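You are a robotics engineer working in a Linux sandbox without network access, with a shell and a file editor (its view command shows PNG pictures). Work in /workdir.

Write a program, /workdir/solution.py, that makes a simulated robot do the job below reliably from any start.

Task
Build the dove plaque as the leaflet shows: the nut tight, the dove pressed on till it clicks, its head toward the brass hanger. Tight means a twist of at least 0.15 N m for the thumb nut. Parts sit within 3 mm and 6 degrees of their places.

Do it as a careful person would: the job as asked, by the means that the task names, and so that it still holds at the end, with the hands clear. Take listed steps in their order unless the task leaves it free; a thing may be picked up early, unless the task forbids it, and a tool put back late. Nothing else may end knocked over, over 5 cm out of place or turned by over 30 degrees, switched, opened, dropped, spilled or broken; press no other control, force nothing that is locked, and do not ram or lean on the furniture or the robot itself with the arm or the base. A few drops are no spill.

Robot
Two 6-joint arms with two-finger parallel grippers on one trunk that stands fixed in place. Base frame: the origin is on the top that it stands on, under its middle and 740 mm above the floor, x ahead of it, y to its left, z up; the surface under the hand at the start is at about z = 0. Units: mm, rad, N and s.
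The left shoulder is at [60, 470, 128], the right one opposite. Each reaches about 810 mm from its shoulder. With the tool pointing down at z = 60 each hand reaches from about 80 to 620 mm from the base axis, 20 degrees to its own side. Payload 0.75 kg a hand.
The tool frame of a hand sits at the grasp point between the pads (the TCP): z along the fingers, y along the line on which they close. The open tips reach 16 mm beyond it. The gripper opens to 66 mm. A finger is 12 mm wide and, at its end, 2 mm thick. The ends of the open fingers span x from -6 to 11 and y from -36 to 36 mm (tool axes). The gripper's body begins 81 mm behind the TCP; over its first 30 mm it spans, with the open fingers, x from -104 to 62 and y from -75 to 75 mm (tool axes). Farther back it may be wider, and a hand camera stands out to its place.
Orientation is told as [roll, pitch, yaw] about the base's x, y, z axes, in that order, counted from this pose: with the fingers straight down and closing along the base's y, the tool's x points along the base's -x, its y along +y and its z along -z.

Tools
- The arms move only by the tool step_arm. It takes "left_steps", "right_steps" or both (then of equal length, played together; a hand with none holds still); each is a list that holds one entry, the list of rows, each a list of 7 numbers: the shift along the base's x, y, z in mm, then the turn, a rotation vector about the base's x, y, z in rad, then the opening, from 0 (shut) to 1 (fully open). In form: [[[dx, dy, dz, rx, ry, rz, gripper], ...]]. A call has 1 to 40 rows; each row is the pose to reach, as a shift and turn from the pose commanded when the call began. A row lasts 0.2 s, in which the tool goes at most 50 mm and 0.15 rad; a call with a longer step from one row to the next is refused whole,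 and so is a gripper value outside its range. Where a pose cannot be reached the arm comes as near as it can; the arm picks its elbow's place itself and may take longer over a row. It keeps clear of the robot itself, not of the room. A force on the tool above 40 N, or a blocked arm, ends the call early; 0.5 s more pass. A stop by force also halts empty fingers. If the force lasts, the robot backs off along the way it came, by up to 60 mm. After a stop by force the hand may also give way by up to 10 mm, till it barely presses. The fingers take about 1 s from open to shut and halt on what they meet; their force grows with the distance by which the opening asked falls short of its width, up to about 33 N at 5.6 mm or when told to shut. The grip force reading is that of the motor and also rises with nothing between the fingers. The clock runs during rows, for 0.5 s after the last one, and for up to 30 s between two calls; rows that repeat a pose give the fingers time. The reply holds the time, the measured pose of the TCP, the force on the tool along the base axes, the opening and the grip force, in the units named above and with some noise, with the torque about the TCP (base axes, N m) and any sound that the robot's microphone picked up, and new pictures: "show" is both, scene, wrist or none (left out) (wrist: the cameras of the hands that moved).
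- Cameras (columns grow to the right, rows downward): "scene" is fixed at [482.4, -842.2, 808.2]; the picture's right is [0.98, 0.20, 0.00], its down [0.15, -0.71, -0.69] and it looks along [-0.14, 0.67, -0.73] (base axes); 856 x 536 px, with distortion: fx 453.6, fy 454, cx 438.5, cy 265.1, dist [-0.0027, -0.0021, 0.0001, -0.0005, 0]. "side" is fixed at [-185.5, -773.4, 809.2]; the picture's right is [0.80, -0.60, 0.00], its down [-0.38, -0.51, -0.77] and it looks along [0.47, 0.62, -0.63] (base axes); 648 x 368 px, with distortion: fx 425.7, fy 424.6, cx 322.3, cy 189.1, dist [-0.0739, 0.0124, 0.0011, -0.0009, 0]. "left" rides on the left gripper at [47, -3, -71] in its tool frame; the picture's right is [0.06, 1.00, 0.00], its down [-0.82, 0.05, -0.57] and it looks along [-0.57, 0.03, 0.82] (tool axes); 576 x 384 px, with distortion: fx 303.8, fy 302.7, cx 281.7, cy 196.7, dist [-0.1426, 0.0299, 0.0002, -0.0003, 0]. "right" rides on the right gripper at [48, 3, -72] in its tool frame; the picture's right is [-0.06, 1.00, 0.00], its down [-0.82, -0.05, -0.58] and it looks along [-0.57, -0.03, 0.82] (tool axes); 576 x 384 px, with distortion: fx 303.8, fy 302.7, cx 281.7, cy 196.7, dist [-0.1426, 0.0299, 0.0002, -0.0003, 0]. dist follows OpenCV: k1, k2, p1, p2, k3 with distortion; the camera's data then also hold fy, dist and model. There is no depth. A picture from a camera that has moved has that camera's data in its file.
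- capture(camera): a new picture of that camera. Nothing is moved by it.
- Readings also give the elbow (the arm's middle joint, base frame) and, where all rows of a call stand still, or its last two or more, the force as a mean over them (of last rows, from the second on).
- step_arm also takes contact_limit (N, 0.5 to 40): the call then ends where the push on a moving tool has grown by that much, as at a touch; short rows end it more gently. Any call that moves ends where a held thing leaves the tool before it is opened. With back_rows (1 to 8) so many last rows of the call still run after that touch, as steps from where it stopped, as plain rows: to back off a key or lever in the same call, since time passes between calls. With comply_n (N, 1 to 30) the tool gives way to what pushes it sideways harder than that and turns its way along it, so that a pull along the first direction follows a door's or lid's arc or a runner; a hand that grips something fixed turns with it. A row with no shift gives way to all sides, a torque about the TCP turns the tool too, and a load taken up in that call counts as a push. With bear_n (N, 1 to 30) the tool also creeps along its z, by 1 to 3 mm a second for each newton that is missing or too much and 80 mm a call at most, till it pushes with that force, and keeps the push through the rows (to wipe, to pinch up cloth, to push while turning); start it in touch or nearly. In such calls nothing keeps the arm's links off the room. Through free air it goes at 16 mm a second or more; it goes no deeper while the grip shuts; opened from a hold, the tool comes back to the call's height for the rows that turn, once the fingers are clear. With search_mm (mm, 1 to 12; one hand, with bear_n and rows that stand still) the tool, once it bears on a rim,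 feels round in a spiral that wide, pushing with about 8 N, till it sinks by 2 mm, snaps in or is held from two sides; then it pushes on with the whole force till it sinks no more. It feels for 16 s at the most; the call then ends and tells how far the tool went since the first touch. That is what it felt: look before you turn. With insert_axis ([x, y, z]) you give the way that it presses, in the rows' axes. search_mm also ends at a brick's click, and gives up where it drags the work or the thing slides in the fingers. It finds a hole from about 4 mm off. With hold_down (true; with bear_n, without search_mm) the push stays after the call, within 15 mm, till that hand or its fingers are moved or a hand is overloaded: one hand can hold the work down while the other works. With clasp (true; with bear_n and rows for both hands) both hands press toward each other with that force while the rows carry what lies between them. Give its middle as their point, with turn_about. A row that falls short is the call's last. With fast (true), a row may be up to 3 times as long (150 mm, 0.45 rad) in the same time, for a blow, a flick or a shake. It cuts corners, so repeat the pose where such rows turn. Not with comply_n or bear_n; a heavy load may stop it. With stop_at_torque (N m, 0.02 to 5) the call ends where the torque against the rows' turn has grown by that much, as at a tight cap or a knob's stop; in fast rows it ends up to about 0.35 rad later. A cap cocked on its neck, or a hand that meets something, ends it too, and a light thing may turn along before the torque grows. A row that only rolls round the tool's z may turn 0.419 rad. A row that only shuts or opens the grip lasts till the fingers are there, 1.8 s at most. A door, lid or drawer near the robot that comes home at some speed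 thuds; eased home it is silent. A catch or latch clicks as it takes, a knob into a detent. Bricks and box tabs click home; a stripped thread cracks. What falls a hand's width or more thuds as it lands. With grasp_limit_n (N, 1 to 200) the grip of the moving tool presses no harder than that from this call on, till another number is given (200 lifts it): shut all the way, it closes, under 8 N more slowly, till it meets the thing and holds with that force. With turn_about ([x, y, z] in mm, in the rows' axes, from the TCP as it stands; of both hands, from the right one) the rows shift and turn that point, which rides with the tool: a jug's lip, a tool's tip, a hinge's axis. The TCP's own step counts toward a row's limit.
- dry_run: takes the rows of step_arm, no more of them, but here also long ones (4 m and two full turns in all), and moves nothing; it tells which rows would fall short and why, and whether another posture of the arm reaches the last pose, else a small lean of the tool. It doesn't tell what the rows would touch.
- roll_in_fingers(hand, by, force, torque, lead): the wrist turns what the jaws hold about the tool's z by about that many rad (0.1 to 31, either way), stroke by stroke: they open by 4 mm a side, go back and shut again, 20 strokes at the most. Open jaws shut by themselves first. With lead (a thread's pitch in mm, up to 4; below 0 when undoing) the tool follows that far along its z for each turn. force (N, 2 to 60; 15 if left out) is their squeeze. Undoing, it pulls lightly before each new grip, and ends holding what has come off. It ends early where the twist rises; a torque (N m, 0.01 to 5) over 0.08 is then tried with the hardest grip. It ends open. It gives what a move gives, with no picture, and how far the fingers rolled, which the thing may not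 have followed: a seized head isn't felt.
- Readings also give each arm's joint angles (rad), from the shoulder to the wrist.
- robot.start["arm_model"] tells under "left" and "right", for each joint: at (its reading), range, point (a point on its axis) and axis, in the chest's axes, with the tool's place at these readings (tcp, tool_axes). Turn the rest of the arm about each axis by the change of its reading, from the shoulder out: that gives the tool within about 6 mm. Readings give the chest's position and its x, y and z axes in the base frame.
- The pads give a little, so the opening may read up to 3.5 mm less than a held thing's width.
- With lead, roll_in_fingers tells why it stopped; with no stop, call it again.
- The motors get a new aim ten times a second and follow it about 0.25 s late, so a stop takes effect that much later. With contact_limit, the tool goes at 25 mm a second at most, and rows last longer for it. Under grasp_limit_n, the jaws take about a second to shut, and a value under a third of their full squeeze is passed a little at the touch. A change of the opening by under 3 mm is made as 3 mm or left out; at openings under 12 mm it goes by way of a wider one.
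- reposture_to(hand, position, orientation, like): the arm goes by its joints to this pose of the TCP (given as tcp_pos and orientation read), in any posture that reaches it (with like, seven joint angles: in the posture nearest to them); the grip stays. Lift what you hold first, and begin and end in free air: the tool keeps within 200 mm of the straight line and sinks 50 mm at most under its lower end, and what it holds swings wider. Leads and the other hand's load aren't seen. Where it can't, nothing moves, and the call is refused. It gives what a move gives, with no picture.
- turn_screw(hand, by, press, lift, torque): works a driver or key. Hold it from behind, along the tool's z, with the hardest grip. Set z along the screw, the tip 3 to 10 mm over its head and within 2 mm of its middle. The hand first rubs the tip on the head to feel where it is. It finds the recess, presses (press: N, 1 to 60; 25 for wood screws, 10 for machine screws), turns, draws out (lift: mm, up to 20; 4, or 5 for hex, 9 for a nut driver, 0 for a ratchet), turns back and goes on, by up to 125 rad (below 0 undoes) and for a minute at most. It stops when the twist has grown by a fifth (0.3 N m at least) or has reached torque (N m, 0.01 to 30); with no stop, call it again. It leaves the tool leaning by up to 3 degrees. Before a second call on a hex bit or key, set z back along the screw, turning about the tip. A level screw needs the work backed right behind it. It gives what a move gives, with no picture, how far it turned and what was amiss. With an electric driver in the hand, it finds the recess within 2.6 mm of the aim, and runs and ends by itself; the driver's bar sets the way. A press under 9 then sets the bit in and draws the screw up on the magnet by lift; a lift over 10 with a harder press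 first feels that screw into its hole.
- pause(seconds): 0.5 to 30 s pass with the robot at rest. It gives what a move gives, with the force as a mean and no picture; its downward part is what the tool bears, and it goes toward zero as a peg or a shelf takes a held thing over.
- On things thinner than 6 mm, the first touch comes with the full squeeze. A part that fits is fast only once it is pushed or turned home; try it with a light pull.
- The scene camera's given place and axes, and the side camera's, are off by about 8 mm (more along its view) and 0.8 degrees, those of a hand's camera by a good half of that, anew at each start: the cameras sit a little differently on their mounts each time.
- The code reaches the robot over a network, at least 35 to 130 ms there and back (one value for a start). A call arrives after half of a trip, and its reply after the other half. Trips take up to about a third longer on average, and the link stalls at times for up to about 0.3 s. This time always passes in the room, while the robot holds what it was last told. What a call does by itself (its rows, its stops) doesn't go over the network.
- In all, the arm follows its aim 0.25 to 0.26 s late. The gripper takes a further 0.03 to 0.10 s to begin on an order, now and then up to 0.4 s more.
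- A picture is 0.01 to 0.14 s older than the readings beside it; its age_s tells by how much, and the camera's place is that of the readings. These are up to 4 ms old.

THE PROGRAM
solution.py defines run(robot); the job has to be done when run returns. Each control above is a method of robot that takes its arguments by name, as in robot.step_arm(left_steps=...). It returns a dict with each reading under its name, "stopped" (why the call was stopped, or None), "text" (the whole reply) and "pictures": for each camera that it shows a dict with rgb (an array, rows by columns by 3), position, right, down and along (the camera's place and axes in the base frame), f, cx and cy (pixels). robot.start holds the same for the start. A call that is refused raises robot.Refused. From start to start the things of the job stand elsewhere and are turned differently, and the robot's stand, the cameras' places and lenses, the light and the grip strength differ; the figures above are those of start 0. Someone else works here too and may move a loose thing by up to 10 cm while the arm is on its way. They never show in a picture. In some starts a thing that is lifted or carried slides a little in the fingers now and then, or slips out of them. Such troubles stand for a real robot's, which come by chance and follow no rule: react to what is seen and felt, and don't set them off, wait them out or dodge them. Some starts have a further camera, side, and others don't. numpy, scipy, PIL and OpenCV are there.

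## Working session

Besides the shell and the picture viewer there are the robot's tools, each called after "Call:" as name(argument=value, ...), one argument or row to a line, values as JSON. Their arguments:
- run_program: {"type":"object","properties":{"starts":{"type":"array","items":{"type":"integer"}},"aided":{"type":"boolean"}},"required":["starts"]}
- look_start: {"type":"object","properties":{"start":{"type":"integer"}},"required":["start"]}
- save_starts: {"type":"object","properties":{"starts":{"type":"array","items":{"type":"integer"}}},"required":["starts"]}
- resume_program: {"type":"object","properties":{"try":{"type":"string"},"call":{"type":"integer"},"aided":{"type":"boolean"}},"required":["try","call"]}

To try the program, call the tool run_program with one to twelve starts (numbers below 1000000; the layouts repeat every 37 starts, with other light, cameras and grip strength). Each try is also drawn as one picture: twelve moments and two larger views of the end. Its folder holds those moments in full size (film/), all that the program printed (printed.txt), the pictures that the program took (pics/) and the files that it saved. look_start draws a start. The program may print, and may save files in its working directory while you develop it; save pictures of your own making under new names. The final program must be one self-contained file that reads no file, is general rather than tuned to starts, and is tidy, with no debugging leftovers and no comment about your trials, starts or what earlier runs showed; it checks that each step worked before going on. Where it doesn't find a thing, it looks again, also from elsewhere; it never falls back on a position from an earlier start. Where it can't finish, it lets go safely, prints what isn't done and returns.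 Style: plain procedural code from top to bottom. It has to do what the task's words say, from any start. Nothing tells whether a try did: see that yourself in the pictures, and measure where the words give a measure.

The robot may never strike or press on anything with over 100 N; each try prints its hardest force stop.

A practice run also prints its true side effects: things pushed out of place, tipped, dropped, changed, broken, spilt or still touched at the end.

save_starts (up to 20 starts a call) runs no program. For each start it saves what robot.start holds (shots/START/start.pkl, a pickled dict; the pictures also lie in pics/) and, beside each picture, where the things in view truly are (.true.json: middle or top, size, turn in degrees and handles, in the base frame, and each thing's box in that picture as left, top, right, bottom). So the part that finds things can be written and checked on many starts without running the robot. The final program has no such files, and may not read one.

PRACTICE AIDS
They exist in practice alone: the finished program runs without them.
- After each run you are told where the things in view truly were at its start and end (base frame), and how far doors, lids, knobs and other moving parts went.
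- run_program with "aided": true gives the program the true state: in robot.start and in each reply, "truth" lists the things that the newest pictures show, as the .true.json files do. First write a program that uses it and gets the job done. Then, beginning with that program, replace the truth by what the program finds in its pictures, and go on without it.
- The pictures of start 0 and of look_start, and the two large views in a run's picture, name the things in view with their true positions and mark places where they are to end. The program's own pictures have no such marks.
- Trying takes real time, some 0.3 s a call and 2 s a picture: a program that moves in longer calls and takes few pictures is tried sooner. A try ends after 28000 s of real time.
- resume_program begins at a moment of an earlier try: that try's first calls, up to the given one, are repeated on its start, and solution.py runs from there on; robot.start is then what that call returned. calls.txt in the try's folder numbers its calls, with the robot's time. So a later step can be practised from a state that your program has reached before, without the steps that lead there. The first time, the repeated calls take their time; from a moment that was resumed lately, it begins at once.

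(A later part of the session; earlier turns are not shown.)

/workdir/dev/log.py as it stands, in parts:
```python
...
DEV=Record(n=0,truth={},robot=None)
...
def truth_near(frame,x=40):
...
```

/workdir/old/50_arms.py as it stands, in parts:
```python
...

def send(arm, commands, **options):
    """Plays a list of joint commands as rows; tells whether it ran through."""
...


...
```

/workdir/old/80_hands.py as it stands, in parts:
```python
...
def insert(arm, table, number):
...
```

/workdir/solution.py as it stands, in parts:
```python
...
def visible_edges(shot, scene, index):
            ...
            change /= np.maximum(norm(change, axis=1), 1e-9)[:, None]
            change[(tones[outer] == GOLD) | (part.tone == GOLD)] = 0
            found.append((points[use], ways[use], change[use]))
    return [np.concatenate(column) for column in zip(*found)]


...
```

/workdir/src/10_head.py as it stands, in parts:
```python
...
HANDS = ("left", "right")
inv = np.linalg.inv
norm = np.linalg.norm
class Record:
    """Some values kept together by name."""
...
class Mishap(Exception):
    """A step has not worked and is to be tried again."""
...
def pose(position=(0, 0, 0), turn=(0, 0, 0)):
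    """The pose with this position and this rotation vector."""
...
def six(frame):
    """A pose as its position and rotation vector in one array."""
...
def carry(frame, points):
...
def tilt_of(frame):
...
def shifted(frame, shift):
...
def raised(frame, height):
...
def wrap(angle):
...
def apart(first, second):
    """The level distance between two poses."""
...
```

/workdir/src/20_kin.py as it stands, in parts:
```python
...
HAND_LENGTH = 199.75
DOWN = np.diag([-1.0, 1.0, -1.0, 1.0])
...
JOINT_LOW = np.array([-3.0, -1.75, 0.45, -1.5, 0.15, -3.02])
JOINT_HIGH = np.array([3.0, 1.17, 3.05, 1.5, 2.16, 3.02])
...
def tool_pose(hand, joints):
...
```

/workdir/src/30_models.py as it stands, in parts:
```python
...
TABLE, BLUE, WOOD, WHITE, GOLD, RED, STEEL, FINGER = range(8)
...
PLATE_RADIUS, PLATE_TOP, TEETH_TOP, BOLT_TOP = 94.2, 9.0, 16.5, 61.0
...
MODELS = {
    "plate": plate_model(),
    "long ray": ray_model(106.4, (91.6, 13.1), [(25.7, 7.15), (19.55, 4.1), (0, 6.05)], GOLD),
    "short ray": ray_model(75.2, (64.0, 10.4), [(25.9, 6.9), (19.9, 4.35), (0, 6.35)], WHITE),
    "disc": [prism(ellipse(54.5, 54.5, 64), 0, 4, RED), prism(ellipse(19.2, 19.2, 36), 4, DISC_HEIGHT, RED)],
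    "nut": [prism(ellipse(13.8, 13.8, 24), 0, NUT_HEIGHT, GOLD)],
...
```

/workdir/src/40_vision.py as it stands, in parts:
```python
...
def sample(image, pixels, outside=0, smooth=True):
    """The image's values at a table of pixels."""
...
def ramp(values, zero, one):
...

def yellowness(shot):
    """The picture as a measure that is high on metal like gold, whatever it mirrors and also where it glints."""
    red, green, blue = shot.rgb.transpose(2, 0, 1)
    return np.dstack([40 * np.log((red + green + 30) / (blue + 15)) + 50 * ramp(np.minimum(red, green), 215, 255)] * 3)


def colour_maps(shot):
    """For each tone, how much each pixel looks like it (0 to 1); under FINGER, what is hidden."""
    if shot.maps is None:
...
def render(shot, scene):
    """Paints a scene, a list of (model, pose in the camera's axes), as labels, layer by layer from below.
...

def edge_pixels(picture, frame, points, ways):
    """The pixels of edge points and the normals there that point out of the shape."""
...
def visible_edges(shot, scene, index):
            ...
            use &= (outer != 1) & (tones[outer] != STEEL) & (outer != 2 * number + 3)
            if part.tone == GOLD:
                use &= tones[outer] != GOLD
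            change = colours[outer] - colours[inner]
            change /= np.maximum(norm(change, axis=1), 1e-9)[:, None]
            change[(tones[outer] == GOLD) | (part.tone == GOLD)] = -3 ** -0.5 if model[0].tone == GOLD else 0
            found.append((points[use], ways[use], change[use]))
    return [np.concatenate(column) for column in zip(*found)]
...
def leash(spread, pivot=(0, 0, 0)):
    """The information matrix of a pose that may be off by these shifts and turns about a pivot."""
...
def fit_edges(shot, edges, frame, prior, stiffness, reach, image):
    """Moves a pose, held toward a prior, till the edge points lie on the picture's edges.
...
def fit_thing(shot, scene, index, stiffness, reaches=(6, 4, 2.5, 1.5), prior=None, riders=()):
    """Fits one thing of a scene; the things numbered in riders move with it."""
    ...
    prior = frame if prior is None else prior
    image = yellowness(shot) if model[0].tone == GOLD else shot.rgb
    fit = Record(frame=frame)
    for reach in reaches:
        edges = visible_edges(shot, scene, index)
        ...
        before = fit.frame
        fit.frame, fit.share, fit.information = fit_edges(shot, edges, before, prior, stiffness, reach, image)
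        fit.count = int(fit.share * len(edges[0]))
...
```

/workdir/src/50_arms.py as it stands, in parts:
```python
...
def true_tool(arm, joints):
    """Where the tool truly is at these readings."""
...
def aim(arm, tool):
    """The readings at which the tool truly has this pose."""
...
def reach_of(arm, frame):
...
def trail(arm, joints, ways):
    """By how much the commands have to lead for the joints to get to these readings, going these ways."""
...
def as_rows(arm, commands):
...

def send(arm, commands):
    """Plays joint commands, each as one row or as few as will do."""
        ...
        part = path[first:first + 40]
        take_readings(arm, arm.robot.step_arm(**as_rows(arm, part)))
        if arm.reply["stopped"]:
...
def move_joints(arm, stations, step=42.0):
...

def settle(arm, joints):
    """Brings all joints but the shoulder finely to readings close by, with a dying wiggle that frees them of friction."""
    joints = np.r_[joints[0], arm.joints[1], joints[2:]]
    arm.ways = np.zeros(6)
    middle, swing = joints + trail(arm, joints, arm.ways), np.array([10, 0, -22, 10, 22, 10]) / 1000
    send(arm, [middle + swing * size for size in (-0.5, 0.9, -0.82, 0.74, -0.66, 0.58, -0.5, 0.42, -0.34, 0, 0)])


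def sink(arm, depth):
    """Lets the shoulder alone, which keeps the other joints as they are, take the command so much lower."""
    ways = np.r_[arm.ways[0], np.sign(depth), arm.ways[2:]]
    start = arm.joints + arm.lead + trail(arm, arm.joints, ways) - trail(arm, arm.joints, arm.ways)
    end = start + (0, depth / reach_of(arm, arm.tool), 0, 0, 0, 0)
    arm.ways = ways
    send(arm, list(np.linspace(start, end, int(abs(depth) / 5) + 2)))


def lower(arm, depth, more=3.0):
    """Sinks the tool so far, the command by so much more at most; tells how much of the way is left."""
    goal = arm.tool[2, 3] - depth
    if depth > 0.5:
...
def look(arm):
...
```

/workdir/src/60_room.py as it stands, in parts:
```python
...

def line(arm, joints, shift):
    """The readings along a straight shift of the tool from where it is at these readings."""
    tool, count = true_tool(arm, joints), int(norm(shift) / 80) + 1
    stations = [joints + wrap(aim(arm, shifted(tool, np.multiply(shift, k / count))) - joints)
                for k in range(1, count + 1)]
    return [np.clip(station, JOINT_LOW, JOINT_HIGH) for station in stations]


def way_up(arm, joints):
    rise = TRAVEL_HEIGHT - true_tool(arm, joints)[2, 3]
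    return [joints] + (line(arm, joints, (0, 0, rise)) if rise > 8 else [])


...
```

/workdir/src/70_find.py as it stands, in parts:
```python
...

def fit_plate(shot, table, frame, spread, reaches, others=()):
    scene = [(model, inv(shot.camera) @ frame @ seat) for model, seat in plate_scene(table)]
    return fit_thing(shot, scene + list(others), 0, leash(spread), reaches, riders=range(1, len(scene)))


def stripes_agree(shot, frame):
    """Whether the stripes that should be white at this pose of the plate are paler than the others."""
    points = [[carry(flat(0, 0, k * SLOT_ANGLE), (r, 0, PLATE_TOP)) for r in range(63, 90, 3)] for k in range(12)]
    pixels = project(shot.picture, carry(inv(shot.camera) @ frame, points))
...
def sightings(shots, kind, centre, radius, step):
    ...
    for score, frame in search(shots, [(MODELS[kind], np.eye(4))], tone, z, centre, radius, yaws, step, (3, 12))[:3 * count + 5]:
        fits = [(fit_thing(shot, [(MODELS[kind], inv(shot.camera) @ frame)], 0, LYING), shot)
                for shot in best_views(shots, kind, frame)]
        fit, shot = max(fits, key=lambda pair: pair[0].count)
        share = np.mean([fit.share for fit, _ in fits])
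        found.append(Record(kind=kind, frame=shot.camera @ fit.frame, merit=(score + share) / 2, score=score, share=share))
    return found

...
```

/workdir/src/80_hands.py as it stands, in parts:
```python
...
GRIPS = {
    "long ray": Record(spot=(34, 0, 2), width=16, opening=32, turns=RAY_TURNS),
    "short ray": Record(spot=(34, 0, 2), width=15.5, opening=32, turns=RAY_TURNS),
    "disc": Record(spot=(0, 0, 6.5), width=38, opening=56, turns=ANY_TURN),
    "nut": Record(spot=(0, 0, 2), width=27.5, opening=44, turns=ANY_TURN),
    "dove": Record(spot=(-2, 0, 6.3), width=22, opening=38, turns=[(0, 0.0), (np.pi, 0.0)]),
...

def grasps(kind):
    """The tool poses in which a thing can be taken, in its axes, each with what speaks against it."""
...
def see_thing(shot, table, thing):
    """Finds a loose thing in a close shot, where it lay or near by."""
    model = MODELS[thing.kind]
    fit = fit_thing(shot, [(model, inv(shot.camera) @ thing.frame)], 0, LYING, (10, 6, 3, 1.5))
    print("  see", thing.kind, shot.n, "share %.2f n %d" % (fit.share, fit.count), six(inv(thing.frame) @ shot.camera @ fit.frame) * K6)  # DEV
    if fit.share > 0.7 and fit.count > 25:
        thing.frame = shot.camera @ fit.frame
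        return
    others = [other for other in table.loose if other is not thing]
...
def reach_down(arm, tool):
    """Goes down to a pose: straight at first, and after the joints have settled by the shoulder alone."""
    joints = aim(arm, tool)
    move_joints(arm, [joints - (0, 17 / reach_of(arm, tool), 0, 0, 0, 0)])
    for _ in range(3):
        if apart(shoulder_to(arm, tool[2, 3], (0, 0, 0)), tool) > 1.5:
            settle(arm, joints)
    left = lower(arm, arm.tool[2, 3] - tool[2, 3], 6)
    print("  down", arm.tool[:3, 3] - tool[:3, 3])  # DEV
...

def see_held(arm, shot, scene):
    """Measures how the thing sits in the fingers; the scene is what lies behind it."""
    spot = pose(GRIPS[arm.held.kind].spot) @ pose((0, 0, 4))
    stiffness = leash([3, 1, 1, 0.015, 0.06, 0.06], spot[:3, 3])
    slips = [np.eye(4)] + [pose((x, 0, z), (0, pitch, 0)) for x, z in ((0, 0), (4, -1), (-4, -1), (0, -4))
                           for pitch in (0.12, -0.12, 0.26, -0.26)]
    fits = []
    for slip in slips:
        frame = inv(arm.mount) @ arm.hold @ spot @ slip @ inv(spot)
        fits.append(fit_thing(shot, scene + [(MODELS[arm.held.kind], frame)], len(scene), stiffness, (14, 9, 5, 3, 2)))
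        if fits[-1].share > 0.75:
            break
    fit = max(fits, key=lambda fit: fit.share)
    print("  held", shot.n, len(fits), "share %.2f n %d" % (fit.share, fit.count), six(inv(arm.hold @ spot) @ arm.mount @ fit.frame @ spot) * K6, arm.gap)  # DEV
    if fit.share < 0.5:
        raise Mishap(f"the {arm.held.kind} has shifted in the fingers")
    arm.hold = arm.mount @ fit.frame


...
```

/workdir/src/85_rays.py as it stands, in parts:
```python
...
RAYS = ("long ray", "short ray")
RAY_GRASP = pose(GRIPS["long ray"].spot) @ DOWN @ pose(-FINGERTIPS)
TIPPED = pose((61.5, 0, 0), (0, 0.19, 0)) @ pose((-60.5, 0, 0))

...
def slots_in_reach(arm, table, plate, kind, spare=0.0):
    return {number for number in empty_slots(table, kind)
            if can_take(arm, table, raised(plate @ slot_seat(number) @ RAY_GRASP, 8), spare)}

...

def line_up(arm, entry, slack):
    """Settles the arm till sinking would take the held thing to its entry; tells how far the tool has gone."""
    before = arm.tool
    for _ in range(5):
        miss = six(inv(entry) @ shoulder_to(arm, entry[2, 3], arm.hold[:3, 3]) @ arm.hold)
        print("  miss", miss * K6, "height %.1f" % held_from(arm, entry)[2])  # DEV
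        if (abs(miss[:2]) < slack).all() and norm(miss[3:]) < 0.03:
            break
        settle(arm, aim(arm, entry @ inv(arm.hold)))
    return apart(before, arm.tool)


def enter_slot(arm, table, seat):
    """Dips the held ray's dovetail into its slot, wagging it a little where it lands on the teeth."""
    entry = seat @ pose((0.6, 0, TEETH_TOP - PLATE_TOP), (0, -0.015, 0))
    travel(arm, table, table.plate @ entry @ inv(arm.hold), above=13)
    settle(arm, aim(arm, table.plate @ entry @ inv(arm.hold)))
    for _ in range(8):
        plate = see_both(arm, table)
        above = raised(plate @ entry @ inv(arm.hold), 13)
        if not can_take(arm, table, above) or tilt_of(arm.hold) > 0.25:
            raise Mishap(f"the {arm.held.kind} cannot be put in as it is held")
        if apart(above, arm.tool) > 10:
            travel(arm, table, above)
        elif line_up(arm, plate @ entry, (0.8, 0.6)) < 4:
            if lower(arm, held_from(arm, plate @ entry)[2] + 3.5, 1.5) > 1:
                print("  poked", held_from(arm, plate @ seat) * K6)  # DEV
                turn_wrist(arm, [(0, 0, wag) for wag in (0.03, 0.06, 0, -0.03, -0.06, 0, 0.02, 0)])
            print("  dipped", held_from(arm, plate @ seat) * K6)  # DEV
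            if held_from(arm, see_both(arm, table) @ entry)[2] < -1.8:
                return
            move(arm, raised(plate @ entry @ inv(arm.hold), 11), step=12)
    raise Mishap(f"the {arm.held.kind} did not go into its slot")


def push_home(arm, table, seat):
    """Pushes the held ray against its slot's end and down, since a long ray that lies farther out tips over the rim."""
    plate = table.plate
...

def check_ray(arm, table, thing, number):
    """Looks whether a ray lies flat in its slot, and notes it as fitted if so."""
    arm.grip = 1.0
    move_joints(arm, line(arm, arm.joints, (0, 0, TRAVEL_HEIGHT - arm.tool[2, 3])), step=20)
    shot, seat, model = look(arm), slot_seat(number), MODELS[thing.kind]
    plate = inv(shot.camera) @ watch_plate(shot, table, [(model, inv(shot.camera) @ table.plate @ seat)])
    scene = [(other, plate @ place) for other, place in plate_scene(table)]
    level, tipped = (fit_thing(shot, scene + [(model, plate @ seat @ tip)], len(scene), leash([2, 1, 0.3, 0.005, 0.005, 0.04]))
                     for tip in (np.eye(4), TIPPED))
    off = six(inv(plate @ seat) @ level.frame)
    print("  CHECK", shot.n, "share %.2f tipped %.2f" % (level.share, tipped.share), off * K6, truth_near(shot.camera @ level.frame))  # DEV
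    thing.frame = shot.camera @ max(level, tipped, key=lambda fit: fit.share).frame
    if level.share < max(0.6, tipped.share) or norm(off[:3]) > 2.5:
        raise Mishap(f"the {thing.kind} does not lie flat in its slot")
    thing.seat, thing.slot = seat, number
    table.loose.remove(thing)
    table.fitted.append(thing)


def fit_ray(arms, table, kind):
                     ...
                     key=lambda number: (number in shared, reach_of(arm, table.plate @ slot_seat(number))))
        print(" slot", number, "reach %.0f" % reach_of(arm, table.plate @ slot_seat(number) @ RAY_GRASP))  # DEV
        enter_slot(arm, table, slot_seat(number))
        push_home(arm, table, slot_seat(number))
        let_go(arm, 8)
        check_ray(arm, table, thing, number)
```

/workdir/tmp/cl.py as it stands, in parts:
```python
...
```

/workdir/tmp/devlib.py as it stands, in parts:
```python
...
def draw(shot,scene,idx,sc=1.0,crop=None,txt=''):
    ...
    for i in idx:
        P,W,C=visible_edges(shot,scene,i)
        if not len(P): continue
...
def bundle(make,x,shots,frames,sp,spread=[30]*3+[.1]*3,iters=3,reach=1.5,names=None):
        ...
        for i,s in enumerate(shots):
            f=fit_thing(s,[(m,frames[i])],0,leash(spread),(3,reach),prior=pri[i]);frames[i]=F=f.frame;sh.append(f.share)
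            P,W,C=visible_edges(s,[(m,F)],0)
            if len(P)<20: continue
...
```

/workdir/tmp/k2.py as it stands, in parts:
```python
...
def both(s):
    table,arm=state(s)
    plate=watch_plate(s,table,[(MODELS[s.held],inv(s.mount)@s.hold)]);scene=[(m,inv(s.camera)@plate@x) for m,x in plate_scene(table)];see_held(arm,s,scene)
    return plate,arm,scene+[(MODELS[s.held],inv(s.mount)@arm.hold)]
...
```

View /workdir/tmp/a.png

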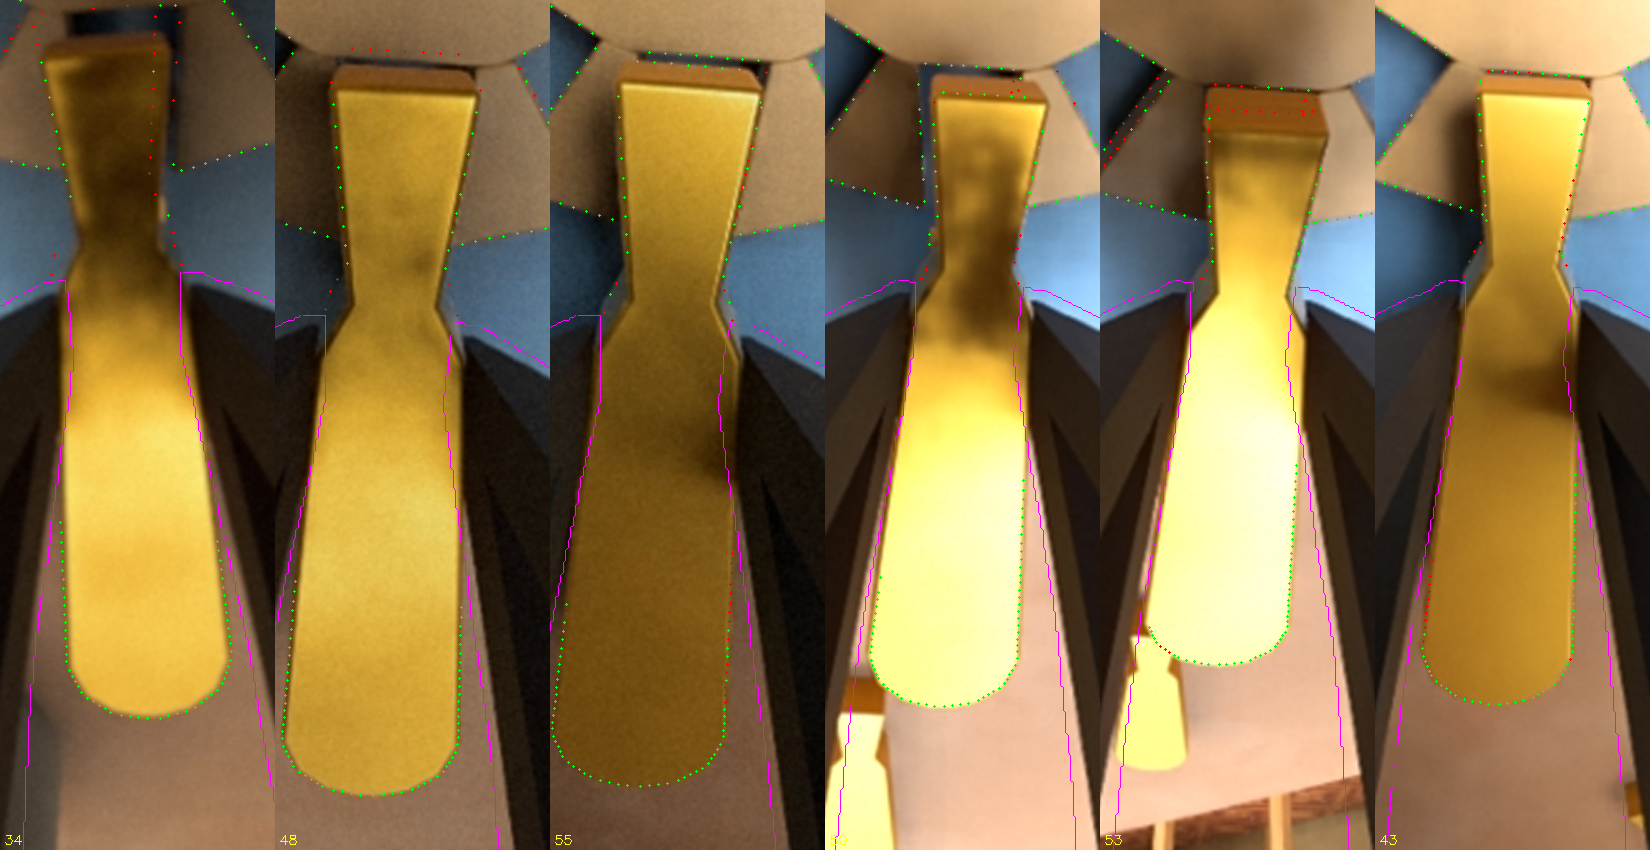

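```bash
cd /workdir && python3 - <<'E'
exec(open('/workdir/tmp/ed.py').read())
sub('yellowness','')
rep(" = -3 ** -0.5 if model[0].tone == GOLD else 0"," = 0")
rep('''    image = yellowness(shot) if model[0].tone == GOLD else shot.rgb
''','')
rep("before, prior, stiffness, reach, image)","before, prior, stiffness, reach, shot.rgb)")
rep('''            if part.tone == GOLD:
                use &= tones[outer] != GOLD
''','')
sub('see_held','''
def see_held(arm, shot, scene):
    """Measures how the thing sits in the fingers, where it may have turned and slid; the scene is what lies behind it."""
    spot = pose(GRIPS[arm.held.kind].spot) @ pose((0, 0, 4))
    stiffness = leash([0.6, 1, 1, 0.015, 0.06, 0.06], spot[:3, 3])

    def best_fit(frame, slips):
        fits = [fit_thing(shot, scene + [(MODELS[arm.held.kind], frame @ spot @ slip @ inv(spot))], len(scene), stiffness,
                          (12, 6, 3, 2)) for slip in slips]
        return max(fits, key=lambda fit: fit.share)

    fit = best_fit(inv(arm.mount) @ arm.hold, [pose(turn=(0, pitch, 0)) for pitch in (0, 0.12, -0.12, 0.26, -0.26)])
    fit = best_fit(fit.frame, [pose((slide, 0, 0)) for slide in (0, 1.5, -1.5, 3, -3, 5, -5)])
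    print("  held", shot.n, "share %.2f n %d" % (fit.share, fit.count), six(inv(arm.hold @ spot) @ arm.mount @ fit.frame @ spot) * K6, arm.gap)  # DEV
    if fit.share < 0.5:
        raise Mishap(f"the {arm.held.kind} has shifted in the fingers")
    arm.hold = arm.mount @ fit.frame
''')
E
cat > tmp/par.sh <<'E'
#!/bin/bash
# par.sh script args... : run script once per arg, 2 at a time
s=$1; shift; printf '%s\n' "$@" | OMP_NUM_THREADS=1 xargs -P2 -n1 python3 $s
E
chmod +x tmp/par.sh; time tmp/par.sh tmp/k2.py runs/016_*
```

```text
34 [ 2.07 -1.28 -0.68]
43 [ 1.93 -3.26  0.24]
48 [ 2.4  -3.15  2.06]
64 [-2.14  0.34 -0.49]
73 [ 1.75 -0.08  0.21]
80 [-1.46  0.08  1.52]
132 [-3.5   1.48  0.28]
runs/016_start1 ('right', 'long ray', np.True_) 3 [ 1.44 -1.97 -0.2 ] [0.8  0.91 0.38]
runs/016_start1 ('right', 'long ray', np.False_) 6 [ 0.84 -0.69  0.11] [0.44 0.94 1.4 ]
runs/016_start1 ('left', 'long ray', np.True_) 10 [-0.35 -0.25  0.76] [1.71 1.11 0.8 ]
runs/016_start1 ('left', 'long ray', np.False_) 21 [-0.73  0.34  0.02] [1.98 1.78 1.19]
35 [ 1.78 -0.49  0.13]
37 [ 2.57  0.73 -1.79]
38 [ 2.99 -0.48 -0.78]
45 [ 2.14 -1.36 -0.43]
76 [ 1.55 -0.36 -1.39]
runs/016_start0 ('left', 'long ray', np.True_) 12 [ 1.    0.48 -0.18] [1.17 1.   1.01]
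runs/016_start0 ('left', 'long ray', np.False_) 28 [0.58 0.1  0.13] [1.23 1.14 0.74]
runs/016_start0 ('right', 'long ray', np.True_) 2 [0.22 0.31 0.34] [0.61 0.91 0.13]
runs/016_start0 ('right', 'long ray', np.False_) 7 [-0.37  1.19  0.11] [0.34 0.47 0.53]
50 [ 3.22 -0.81  0.47]
57 [ 2.17 -0.01  1.08]
64 [ 3.29 -0.65 -0.71]
71 [-2.24  1.21  0.86]
runs/016_start7 ('left', 'long ray', np.True_) 10 [ 0.6  -0.09  0.44] [1.71 0.9  0.62]
runs/016_start7 ('left', 'long ray', np.False_) 28 [ 0.29 -0.05  0.52] [0.72 1.08 0.72]
real	0m23.639s
user	0m37.944s
sys	0m0.264s
```

```bash
cd /workdir && python3 - <<'E'
exec(open('/workdir/tmp/ed.py').read())
rep('''def colour_maps(shot):''','''def yellowness(shot):
    """The picture as a measure that is high on gold, whatever it mirrors and also where it glints."""
    _, green, blue = shot.rgb.transpose(2, 0, 1)
    yellow = ramp(np.log((green + 6) / (blue + 6)), 0.3, 0.9)
    return np.dstack([50 * np.minimum(yellow + ramp(green, 232, 252), 1)] * 3)


def colour_maps(shot):''')
rep('''            change[(tones[outer] == GOLD) | (part.tone == GOLD)] = 0
''','''            change[(tones[outer] == GOLD) | (part.tone == GOLD)] = -3 ** -0.5 if model[0].tone == GOLD else 0
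''')
rep('''    fit = Record(frame=frame)
''','''    image = yellowness(shot) if model[0].tone == GOLD else shot.rgb
    fit = Record(frame=frame)
''')
rep("before, prior, stiffness, reach, shot.rgb)","before, prior, stiffness, reach, image)")
rep('''            change = colours[outer] - colours[inner]
''','''            if part.tone == GOLD:
                use &= tones[outer] != GOLD
            change = colours[outer] - colours[inner]
''')
E
time tmp/par.sh tmp/k2.py runs/016_*
```

```text
34 [-4.38  1.13  1.89]
42 [-2.18  2.65  0.9 ]
43 [-3.29 -1.27  2.86]
48 [-1.71  1.92  1.27]
55 [-2.26  2.81  1.14]
61 [-1.44  2.28  1.58]
63 [-3.1   1.81  0.13]
64 [-2.67 -1.22  1.18]
73 [-2.88  2.34  0.22]
runs/016_start1 ('right', 'long ray', np.True_) 3 [-3.28  0.84  1.88] [0.89 1.61 0.8 ]
runs/016_start1 ('right', 'long ray', np.False_) 6 [-3.36  0.5   0.4 ] [0.8  1.02 2.43]
runs/016_start1 ('left', 'long ray', np.True_) 10 [-1.56  1.33  0.48] [1.14 1.21 0.9 ]
runs/016_start1 ('left', 'long ray', np.False_) 21 [-2.    1.28  0.71] [1.5  1.17 1.57]
37 [-1.51  2.61 -1.14]
53 [-5.04  1.04  2.55]
78 [-2.21  2.19 -1.56]
80 [-1.75  2.85  0.59]
runs/016_start0 ('left', 'long ray', np.True_) 13 [-0.3  1.6 -0.1] [0.98 0.69 0.92]
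runs/016_start0 ('left', 'long ray', np.False_) 27 [-0.16  0.53  0.26] [1.13 1.61 1.57]
runs/016_start0 ('right', 'long ray', np.True_) 2 [-2.6   1.21  1.54] [2.44 0.17 1.01]
runs/016_start0 ('right', 'long ray', np.False_) 7 [-1.39  1.47  0.66] [1.31 1.28 1.03]
43 [-2.65  2.13  0.81]
53 [ 2.6  -1.91 -0.06]
57 [ 2.42 -1.03  0.56]
64 [ 3.45 -0.67 -0.64]
runs/016_start7 ('left', 'long ray', np.True_) 10 [ 0.9  -0.09 -0.01] [1.62 1.15 0.58]
runs/016_start7 ('left', 'long ray', np.False_) 28 [-0.07  0.32  0.6 ] [2.07 1.11 1.09]
real	0m26.596s
user	0m42.744s
sys	0m0.360s
```

```bash
cd /workdir && python3 - <<'E'
exec(open('/workdir/tmp/ed.py').read())
rep("leash([0.6, 1, 1, 0.015, 0.06, 0.06]","leash([3, 1, 0.15, 0.01, 0.06, 0.06]")
rep("    fit = best_fit(fit.frame, [pose((slide, 0, 0)) for slide in (0, 1.5, -1.5, 3, -3, 5, -5)])\n","")
rep("(0, 0.12, -0.12, 0.26, -0.26)","(0,)")
rep("(12, 6, 3, 2)","(16, 12, 6, 3, 2)")
E
time tmp/par.sh tmp/k2.py runs/016_*; python3 - <<'E'
exec(open('/workdir/tmp/devlib.py').read())
ims=[]
for r,n in (('016_start7',50),('016_start7',64),('016_start1',34),('016_start1',73),('016_start0',53),('016_start0',78)):
    s=load('runs/'+r,n);y=yellowness(s)
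    ims.append(cv2.resize(np.vstack([s.picture['rgb'][10:150,235:335,::-1],np.clip(y*5,0,255).astype(np.uint8)[10:150,235:335]]),None,fx=2.5,fy=2.5))
grid(ims,6)
E
```

```text
80 [ 3.03 -1.44  0.  ]
runs/016_start1 ('right', 'long ray', np.True_) 3 [-0.36 -0.13 -0.26] [0.49 0.51 0.28]
runs/016_start1 ('right', 'long ray', np.False_) 6 [-0.44 -0.25  0.33] [1.08 0.84 1.63]
runs/016_start1 ('left', 'long ray', np.True_) 10 [ 0.43 -0.33  0.24] [0.95 0.73 0.53]
runs/016_start1 ('left', 'long ray', np.False_) 20 [-0.52  0.14 -0.07] [1.69 0.89 1.25]
37 [ 1.67  1.52 -1.54]
74 [ 1.58 -0.61  0.34]
runs/016_start0 ('left', 'long ray', np.True_) 11 [ 0.36  0.87 -0.41] [0.82 1.   0.91]
runs/016_start0 ('left', 'long ray', np.False_) 29 [ 0.43 -0.02  0.1 ] [1.35 1.09 1.17]
runs/016_start0 ('right', 'long ray', np.True_) 2 [ 0.33 -0.01  0.32] [0.26 0.05 0.04]
runs/016_start0 ('right', 'long ray', np.False_) 7 [0.78 0.06 0.01] [0.78 0.46 0.57]
51 [ 1.9  -1.06  0.3 ]
runs/016_start7 ('left', 'long ray', np.True_) 10 [ 0.53 -0.15 -0.07] [0.86 0.7  0.55]
runs/016_start7 ('left', 'long ray', np.False_) 27 [0.73 0.08 0.42] [0.97 0.79 0.82]
real	0m8.243s
user	0m13.334s
sys	0m0.312s
```

View /workdir/tmp/a.png

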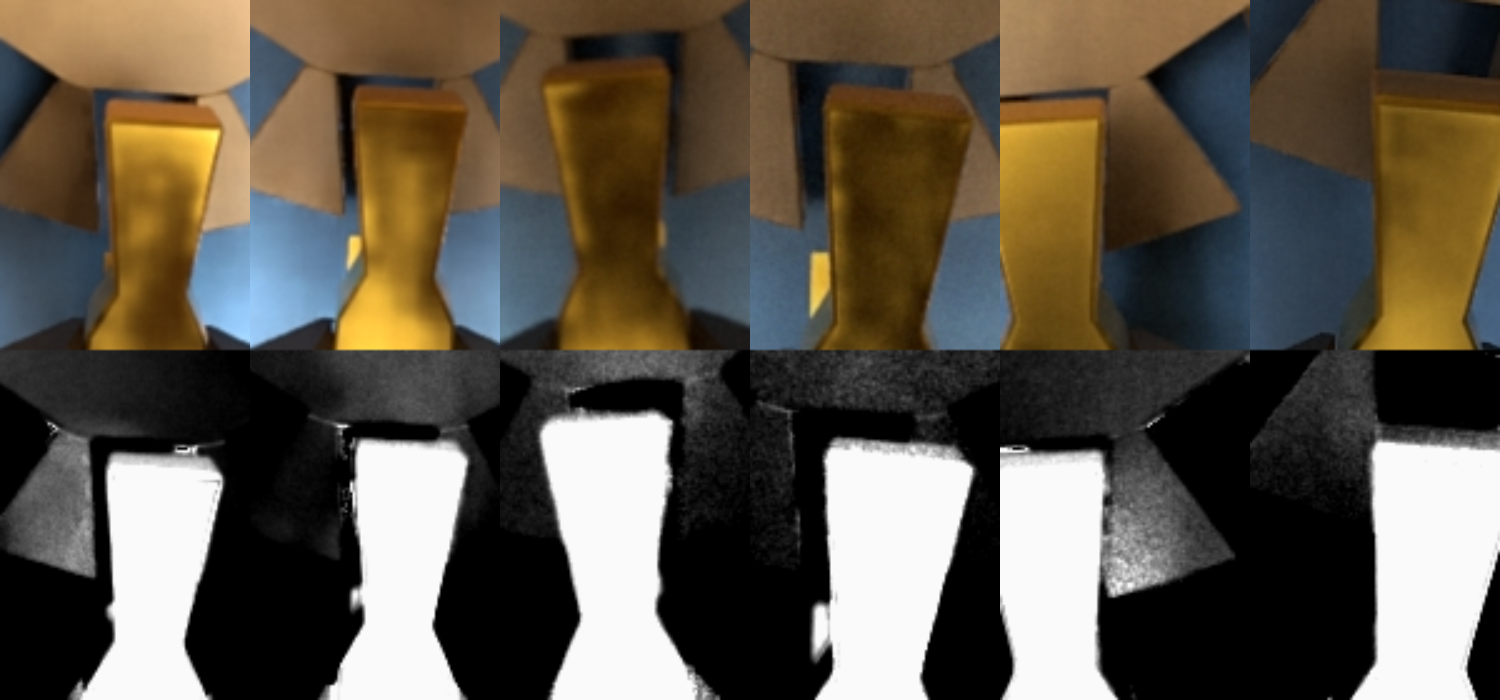

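```bash
cd /workdir && cat > tmp/k4.py <<'E'
exec(open('/workdir/tmp/devlib.py').read())
for run in sys.argv[1:]:
  for h in HANDS:
    T=track(run,h);arm=Record(hand=h);R=[];D=[];S=[]
    for a,b in zip(T,T[1:]):
        if b[4]==11 and abs(b[1]-a[2]).max()<.15 and tool_pose(h,b[2])[2,3]>25:
            R.append((b[1]-b[2]-trail(arm,b[2],np.zeros(6)))*1e3)
        d=b[1]-a[1]
        if abs(np.delete(d,1)).max()<1e-3 and d[1]>.02:
            D.append(np.r_[(b[2]-a[2])*1e3,(b[1]-b[2]-trail(arm,b[2],np.ones(6)))[1]*reach_of(arm,tool_pose(h,b[2]))])
    print(run[-7:],h[0],len(R),'settle',np.mean(R,0),np.std(R,0),'| sink',len(D),np.mean(D,0)[[0,2,3,4,6]],np.std(D,0)[[0,2,3,4,6]])
E
python3 tmp/k4.py runs/016_* | sed 's/  */ /g'
```

```text
_start0 l 36 settle [ 2.87 11.96 -3.34 -6.15 -3.37 3.25] [ 5.78 10.51 24.37 14.59 32.02 10.34] | sink 1 [ 0.66 -0.7 1.93 0.64 14.49] [0. 0. 0. 0. 0.]
_start0 r 49 settle [ -2.55 12.59 9.04 7.19 -19.59 -5.64] [ 6.85 10.96 16.88 15.45 28.09 15.96] | sink 3 [ 1.68 2.17 -0.57 -0.72 1.73] [3.69 3.48 4.5 1.14 1.95]
numpy/_core/fromnumeric.py:3860: RuntimeWarning: Mean of empty slice.
  return _methods._mean(a, axis=axis, dtype=dtype,
numpy/_core/_methods.py:144: RuntimeWarning: invalid value encountered in scalar divide
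  ret = ret.dtype.type(ret / rcount)
Traceback (most recent call last):
  File "/workdir/tmp/k4.py", line 11, in <module>
    print(run[-7:],h[0],len(R),'settle',np.mean(R,0),np.std(R,0),'| sink',len(D),np.mean(D,0)[[0,2,3,4,6]],np.std(D,0)[[0,2,3,4,6]])
                                                                                 ~~~~~~~~~~~~^^^^^^^^^^^^^
IndexError: invalid index to scalar variable.
```

```bash
cd /workdir
python3 - <<'E'
exec(open('/workdir/tmp/ed.py').read())
rep('''            if part.tone == GOLD:
                use &= tones[outer] != GOLD
''','''            if part.tone == GOLD:
                use &= (tones[outer] != GOLD) & ((tones[outer] != BLUE) | (label % 2 == 1))
''')
sub('visible_edges','''
def visible_edges(shot, scene, numbers):
    """The edge points of some things of a scene that should show, in the first one's axes, with the change of colour there.

    The walls of gold mirror what lies before them, so their foot is of no use on blue.
    """
    labels, tones, colours = render(shot, scene)
    prisms = [(part, frame, index in numbers) for index, (model, frame) in enumerate(scene) for part in model]
    found = []
    for number, (part, frame, wanted) in enumerate(prisms):
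        for z, label in ((part.top, 2 * number + 3), (part.bottom, 2 * number + 2)):
            if not (wanted and part.sharp) or (label % 2 == 0 and part.top == part.bottom):
                continue
            points, ways = np.insert(part.points, 2, z, axis=1), np.insert(part.ways, 2, 0, axis=1)
            pixels, normals = edge_pixels(shot.picture, frame, points, ways)
            around = sample(labels, pixels[:, None] + normals[:, None] * np.array([-2.6, -1.5, 1.5, 2.8])[:, None],
                            outside=1, smooth=False)
            inner, outer = around[:, 1], around[:, 2]
            use = (inner == label) & (around[:, 0] // 2 == number + 1) & (outer != label) & (outer == around[:, 3])
            use &= (outer != 1) & (tones[outer] != STEEL) & (outer != 2 * number + 3)
            if part.tone == GOLD:
                use &= (tones[outer] != GOLD) & ((tones[outer] != BLUE) | (label % 2 == 1))
            change = colours[outer] - colours[inner]
            change /= np.maximum(norm(change, axis=1), 1e-9)[:, None]
            change[(tones[outer] == GOLD) | (part.tone == GOLD)] = -3 ** -0.5 if is_gold(scene[numbers[0]][0]) else 0
            own = inv(scene[numbers[0]][1]) @ frame
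            found.append((carry(own, points[use]), ways[use] @ own[:3, :3].T, change[use]))
    return [np.concatenate(column) for column in zip(*found)]
''')
rep('def edge_pixels(','''def is_gold(model):
    return model[0].tone == GOLD


def edge_pixels(''')
sub('fit_thing','''
def fit_thing(shot, scene, numbers, stiffness, reaches=(6, 4, 2.5, 1.5), riders=()):
    """Fits some things of a scene as one body and gives the first one's pose; the riders merely move with them."""
    scene = list(scene)
    model, prior = scene[numbers[0]]
    image = yellowness(shot) if is_gold(model) else shot.rgb
    fit = Record(frame=prior)
    for reach in reaches:
        edges = visible_edges(shot, scene, numbers)
        if len(edges[0]) < 12:
            return Record(frame=fit.frame, share=0.0, count=0, information=np.zeros((6, 6)))
        before = fit.frame
        fit.frame, fit.share, fit.information = fit_edges(shot, edges, before, prior, stiffness, reach, image)
        fit.count = int(fit.share * len(edges[0]))
        for number in {*numbers, *riders}:
            scene[number] = (scene[number][0], fit.frame @ inv(before) @ scene[number][1])
    return fit


def fit_part(shot, scene, kind, frame, stiffness, reaches=(6, 4, 2.5, 1.5)):
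    """Fits a thing that lies about at a pose, before a scene. This pose and the fitted one are in the base's axes."""
    fit = fit_thing(shot, scene + [(MODELS[kind], inv(shot.camera) @ frame)], [len(scene)], stiffness, reaches)
    fit.frame = shot.camera @ fit.frame
    return fit
''')
sub('plate_scene','''
def plate_scene(table, frame=np.eye(4)):
    """The plate at a pose, with what has been put on it."""
    return [(MODELS["plate"], frame)] + [(MODELS[thing.kind], frame @ thing.seat) for thing in table.fitted]
''')
sub('fit_plate','''
def fit_plate(shot, table, frame, spread, reaches, others=()):
    """Fits the plate by its own edges, and by those of the disc and the short rays once the disc hides its teeth."""
    scene = plate_scene(table, inv(shot.camera) @ frame)
    helpers = [number for number, thing in enumerate(table.fitted, 1)
               if thing.kind in ("disc", "short ray") and not still_to_fit(table, "disc")]
    return fit_thing(shot, scene + list(others), [0] + helpers, leash(spread), reaches, riders=range(len(scene)))
''')
rep('''        fits = [(fit_thing(shot, [(MODELS[kind], inv(shot.camera) @ frame)], 0, LYING), shot)
                for shot in best_views(shots, kind, frame)]
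        fit, shot = max(fits, key=lambda pair: pair[0].count)
        share = np.mean([fit.share for fit, _ in fits])
        found.append(Record(kind=kind, frame=shot.camera @ fit.frame, merit=(score + share) / 2, score=score, share=share))
''','''        fits = [fit_part(shot, [], kind, frame, LYING) for shot in best_views(shots, kind, frame)]
        found.append(Record(kind=kind, frame=max(fits, key=lambda fit: fit.count).frame,
                            merit=(score + np.mean([fit.share for fit in fits])) / 2))
''')
rep('''    model = MODELS[thing.kind]
    fit = fit_thing(shot, [(model, inv(shot.camera) @ thing.frame)], 0, LYING, (10, 6, 3, 1.5))
''','''    fit = fit_part(shot, [], thing.kind, thing.frame, LYING, (10, 6, 3, 1.5))
''')
rep("six(inv(thing.frame) @ shot.camera @ fit.frame)","six(inv(thing.frame) @ fit.frame)")
rep("        thing.frame = shot.camera @ fit.frame\n","        thing.frame = fit.frame\n")
sub('see_held','''
def see_held(arm, shot, scene):
    """Measures how the thing sits in the fingers, where it may have swivelled or slid; the scene lies behind it."""
    kind = arm.held.kind
    spot = pose(GRIPS[kind].spot) @ pose((0, 0, 4))

    def fitted(slide, sag, swivel, spread):
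        frame = arm.tool @ arm.hold @ spot @ pose((slide, 0, -sag), (0, swivel, 0)) @ inv(spot)
        return fit_part(shot, scene, kind, frame, leash(spread, spot[:3, 3]), (16, 12, 6, 3, 2))

    play = 0.01 if kind == "nut" else 0.06
    fit = first = fitted(0, 0, 0, [3, 1, 0.2, 0.01, play, 0.06])
    if fit.share < 0.75:
        other = max((fitted(slide, sag, swivel * play, [3, 1, 1.5, 0.01, play, 0.06])
                     for slide, sag in ((0, 0), (0, 4), (6, 1), (-6, 1)) for swivel in (0, 2, -2, 4.5, -4.5)),
                    key=lambda fit: fit.share)
        fit = other if other.share > fit.share + 0.12 else fit
    print("  held", shot.n, "share %.2f %.2f n %d" % (first.share, fit.share, fit.count), six(inv(arm.tool @ arm.hold @ spot) @ fit.frame @ spot) * K6, arm.gap)  # DEV
    if fit.share < 0.45:
        raise Mishap(f"the {kind} has shifted in the fingers")
    arm.hold = inv(arm.tool) @ fit.frame
''')
rep('"long ray": Record(spot=(34, 0, 2), width=16, opening=32,','"long ray": Record(spot=(47, 0, 2), width=18.5, opening=35,')
rep('"nut": Record(spot=(0, 0, 2)','"nut": Record(spot=(0, 0, 2)')
rep('''RAY_GRASP = pose(GRIPS["long ray"].spot) @ DOWN @ pose(-FINGERTIPS)
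''','')
rep("raised(plate @ slot_seat(number) @ RAY_GRASP, 8)","raised(plate @ slot_seat(number) @ upright_grasp(kind), 8)")
rep("slot_seat(number) @ RAY_GRASP)","slot_seat(number) @ upright_grasp(kind))")
rep('''def grasps(kind):''','''def upright_grasp(kind):
    return pose(GRIPS[kind].spot) @ DOWN @ pose(-FINGERTIPS)


def grasps(kind):''')
sub('line','''
def line(arm, joints, shift):
    """The readings along a straight shift of the tool from where it is at these readings, drawn in where that is too far."""
    start, count = true_tool(arm, joints), int(norm(shift) / 60) + 1
    stations = []
    for share in np.arange(1, count + 1) / count:
        tool = shifted(start, np.multiply(shift, share))
        while aim(arm, tool)[2] < JOINT_LOW[2]:
            tool = shifted(tool, -2 * polar(arm, heading(arm, tool[:3, 3]), 0, 0)[:3, 0])
        stations.append(np.clip(joints + wrap(aim(arm, tool) - joints), JOINT_LOW, JOINT_HIGH))
    return stations
''')
sub('settle','''
def settle(arm, joints):
    """Brings all joints but the shoulder finely to readings close by, with a dying wiggle that frees them of friction."""
    joints = np.r_[joints[0], arm.joints[1], joints[2:]]
    arm.ways = np.zeros(6)
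    middle = joints + trail(arm, joints, arm.ways)
    swing = np.array([10, 0, -22, 10, 22, 10]) / 1000 * min(1, reach_of(arm, arm.tool) / 300)
    send(arm, [middle + swing * size for size in (-0.5, 0.9, -0.82, 0.74, -0.66, 0.58, -0.5, 0.42, -0.34, 0, 0)])


def hover(arm, tool, height):
    """Settles the arm about so high above a pose that the shoulder alone can then take it to."""
    joints = aim(arm, tool)
    above = joints - (0, height / reach_of(arm, tool), 0, 0, 0, 0)
    for _ in range(3):
        spare = (above[1] - arm.joints[1]) * reach_of(arm, tool)
        if not -4 < spare < 7 or abs(above - arm.joints).max() > 0.06:
            move_joints(arm, [above], step=20)
    settle(arm, joints)
''')
rep('''    joints = aim(arm, tool)
    move_joints(arm, [joints - (0, 17 / reach_of(arm, tool), 0, 0, 0, 0)])
    for _ in range(3):
        if apart(shoulder_to(arm, tool[2, 3], (0, 0, 0)), tool) > 1.5:
            settle(arm, joints)
''','''    move_joints(arm, [aim(arm, tool) - (0, 20 / reach_of(arm, tool), 0, 0, 0, 0)])
    for _ in range(3):
        if apart(shoulder_to(arm, tool[2, 3], (0, 0, 0)), tool) > 1.8:
            hover(arm, tool, 20)
''')
rep("        settle(arm, aim(arm, entry @ inv(arm.hold)))\n    return","        hover(arm, entry @ inv(arm.hold), 11)\n    return")
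sub('enter_slot','''
def enter_slot(arm, table, seat):
    """Dips the held ray's dovetail into its slot, wagging it a little where it lands on the teeth; gives the plate's pose."""
    entry = seat @ pose((0.9, 0, TEETH_TOP - PLATE_TOP), (0, -0.03, 0))
    travel(arm, table, table.plate @ entry @ inv(arm.hold), above=16)
    for _ in range(8):
        hover(arm, table.plate @ entry @ inv(arm.hold), 11)
        plate = see_both(arm, table)
        tool = plate @ entry @ inv(arm.hold)
        if not can_take(arm, table, tool) or tilt_of(arm.hold) > 0.15:
            raise Mishap(f"the {arm.held.kind} cannot be put in as it is held")
        if apart(tool, arm.tool) > 12:
            travel(arm, table, tool, above=16)
        elif line_up(arm, plate @ entry, (0.7, 0.6)):
            if lower(arm, held_from(arm, plate @ entry)[2] + 3.5, 1.5) > 1:
                print("  poked", held_from(arm, plate @ seat) * K6)  # DEV
                turn_wrist(arm, [(0, 0, wag) for wag in (0.025, 0.05, 0, -0.025, -0.05, 0, 0.02, 0)])
            print("  dipped", held_from(arm, plate @ seat) * K6)  # DEV
            plate = see_both(arm, table)
            print("  seen", held_from(arm, plate @ seat) * K6, truth_near(arm.tool @ arm.hold))  # DEV
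            if held_from(arm, plate @ entry)[2] < -1.8:
                return plate
            sink(arm, -14)
    raise Mishap(f"the {arm.held.kind} did not go into its slot")
''')
sub('line_up','''
def line_up(arm, entry, slack):
    """Settles the arm till sinking would take the held thing to its entry; tells whether it had been near that before."""
    misses = []
    for _ in range(6):
        misses.append(six(inv(entry) @ shoulder_to(arm, entry[2, 3], arm.hold[:3, 3]) @ arm.hold))
        print("  miss", misses[-1] * K6, "height %.1f" % held_from(arm, entry)[2])  # DEV
        if (abs(misses[-1][:2]) < slack).all() and norm(misses[-1][3:]) < 0.025:
            break
        hover(arm, entry @ inv(arm.hold), 11)
    return norm(misses[0][:2]) < 6
''')
sub('push_home','''
def push_home(arm, seat, beyond):
    """Pushes the held ray down and against its slot's end, since a long ray that lies farther out tips over the rim."""
    push = (held_from(arm, seat)[0] + beyond) / HAND_LENGTH
    turn_wrist(arm, [(0, push / 2, 0), (0, push, 0)])
    print("  pushed", held_from(arm, seat) * K6)  # DEV
    farthest = min(held_from(arm, seat)[0], -0.7)
    lower(arm, held_from(arm, seat)[2] + 0.5, 3)
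    for _ in range(4):
        print("  sunk", held_from(arm, seat) * K6)  # DEV
        if held_from(arm, seat)[0] > farthest + 1.3 - beyond:
            turn_wrist(arm, [(0, 0.003, 0.01), (0, 0.006, -0.01), (0, 0.008, 0)])
    lower(arm, held_from(arm, seat)[2], 1.5)
''')
sub('check_ray','''
def check_ray(arm, table, thing, number):
    """Looks whether a ray lies flat in its slot, and notes it as fitted if so."""
    arm.grip = 1.0
    move_joints(arm, line(arm, arm.joints, (0, 0, TRAVEL_HEIGHT - arm.tool[2, 3])))
    shot, seat = look(arm), slot_seat(number)
    plate = watch_plate(shot, table, [(MODELS[thing.kind], inv(shot.camera) @ table.plate @ seat)])
    level, tipped = (fit_part(shot, plate_scene(table, inv(shot.camera) @ plate), thing.kind, plate @ seat @ tip,
                              leash([2, 1, 0.3, 0.005, 0.005, 0.04])) for tip in (np.eye(4), TIPPED))
    off = six(inv(plate @ seat) @ level.frame)
    print("  CHECK", shot.n, "share %.2f tipped %.2f" % (level.share, tipped.share), off * K6, truth_near(level.frame))  # DEV
    thing.frame = max(level, tipped, key=lambda fit: fit.share).frame
    if level.share < max(0.6, tipped.share) or norm(off[:3]) > 2.5:
        raise Mishap(f"the {thing.kind} does not lie flat in its slot")
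    thing.seat, thing.slot = inv(plate) @ level.frame, number
    table.loose.remove(thing)
    table.fitted.append(thing)
''')
rep('''        enter_slot(arm, table, slot_seat(number))
        push_home(arm, table, slot_seat(number))
''','''        push_home(arm, enter_slot(arm, table, slot_seat(number)) @ slot_seat(number), 2.5 if kind == "long ray" else 0.7)
        print("  home", held_from(arm, see_both(arm, table) @ slot_seat(number)) * K6, truth_near(arm.tool @ arm.hold))  # DEV
''')
rep("def send(arm, commands):","def send(arm, commands, **options):")
rep("step_arm(**as_rows(arm, part))","step_arm(**as_rows(arm, part), **options)")
s=open('tmp/devlib.py').read()
s=s.replace("visible_edges(shot,scene,i)","visible_edges(shot,scene,[i])").replace("fit_thing(s,[(m,frames[i])],0,leash(spread),(3,reach),prior=pri[i])","fit_thing(s,[(m,pri[i])],[0],leash(spread),(4,3,reach))").replace("visible_edges(s,[(m,F)],0)","visible_edges(s,[(m,F)],[0])")
open('tmp/devlib.py','w').write(s)
E
cat >> dev/log.py <<'E'
_send=send
def send(arm,commands,**o):
    a=(arm.joints.copy(),arm.lead.copy());_send(arm,commands,**o)
    with open('sends.pkl','ab') as f: pickle.dump((sys._getframe(1).f_code.co_name,sys._getframe(2).f_code.co_name,arm.hand,arm.robot.calls,*a,arm.joints.copy(),arm.lead.copy(),arm.ways.copy()),f)
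E
./mk.sh dev/log.py; OMP_NUM_THREADS=1 python3 tmp/g7.py | cut -c1-100
```

```text
1567 solution.py
37 14 wrong [] 0.76 [565.04  66.05   0.     0.     0.    -0.17] bench [220.     0.     0.     0.    
38 15 wrong [] 0.79 [577.95 -16.99   0.     0.     0.     0.18] bench [220.     0.     0.     0.    
39 15 wrong [] 0.80 [524.43  29.41   0.     0.     0.     0.17] bench [220.     0.     0.     0.    
40 15 wrong [] 0.77 [515.54  51.47   0.     0.     0.     0.21] bench [220.     0.     0.     0.    
41 15 wrong [] 0.82 [ 525.75 -148.88    0.      0.      0.     -0.19] bench [220.     0.     0.     
42 15 wrong [] 0.79 [424.53  11.01   0.     0.     0.    -0.55] bench [220.    10.     0.     0.    
43 15 wrong [] 0.65 [584.86 -45.7    0.     0.     0.     0.06] bench [220.     0.     0.     0.    
44 15 wrong [] 0.80 [582.66  -2.63   0.     0.     0.     0.12] bench [220.     0.     0.     0.    
45 15 wrong [] 0.76 [589.05  19.25   0.     0.     0.    -0.21] bench [220.     0.     0.     0.    
46 15 wrong [] 0.76 [533.29  78.52   0.     0.     0.     0.22] bench [220.     0.     0.     0.    
47 15 wrong [] 0.79 [563.58 -55.78   0.     0.     0.     0.25] bench [240.     0.     0.     0.    
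58 14 wrong [] 0.62 [562.93 -83.29   0.     0.     0.    -0.23] bench [220.     0.     0.     0.    
```

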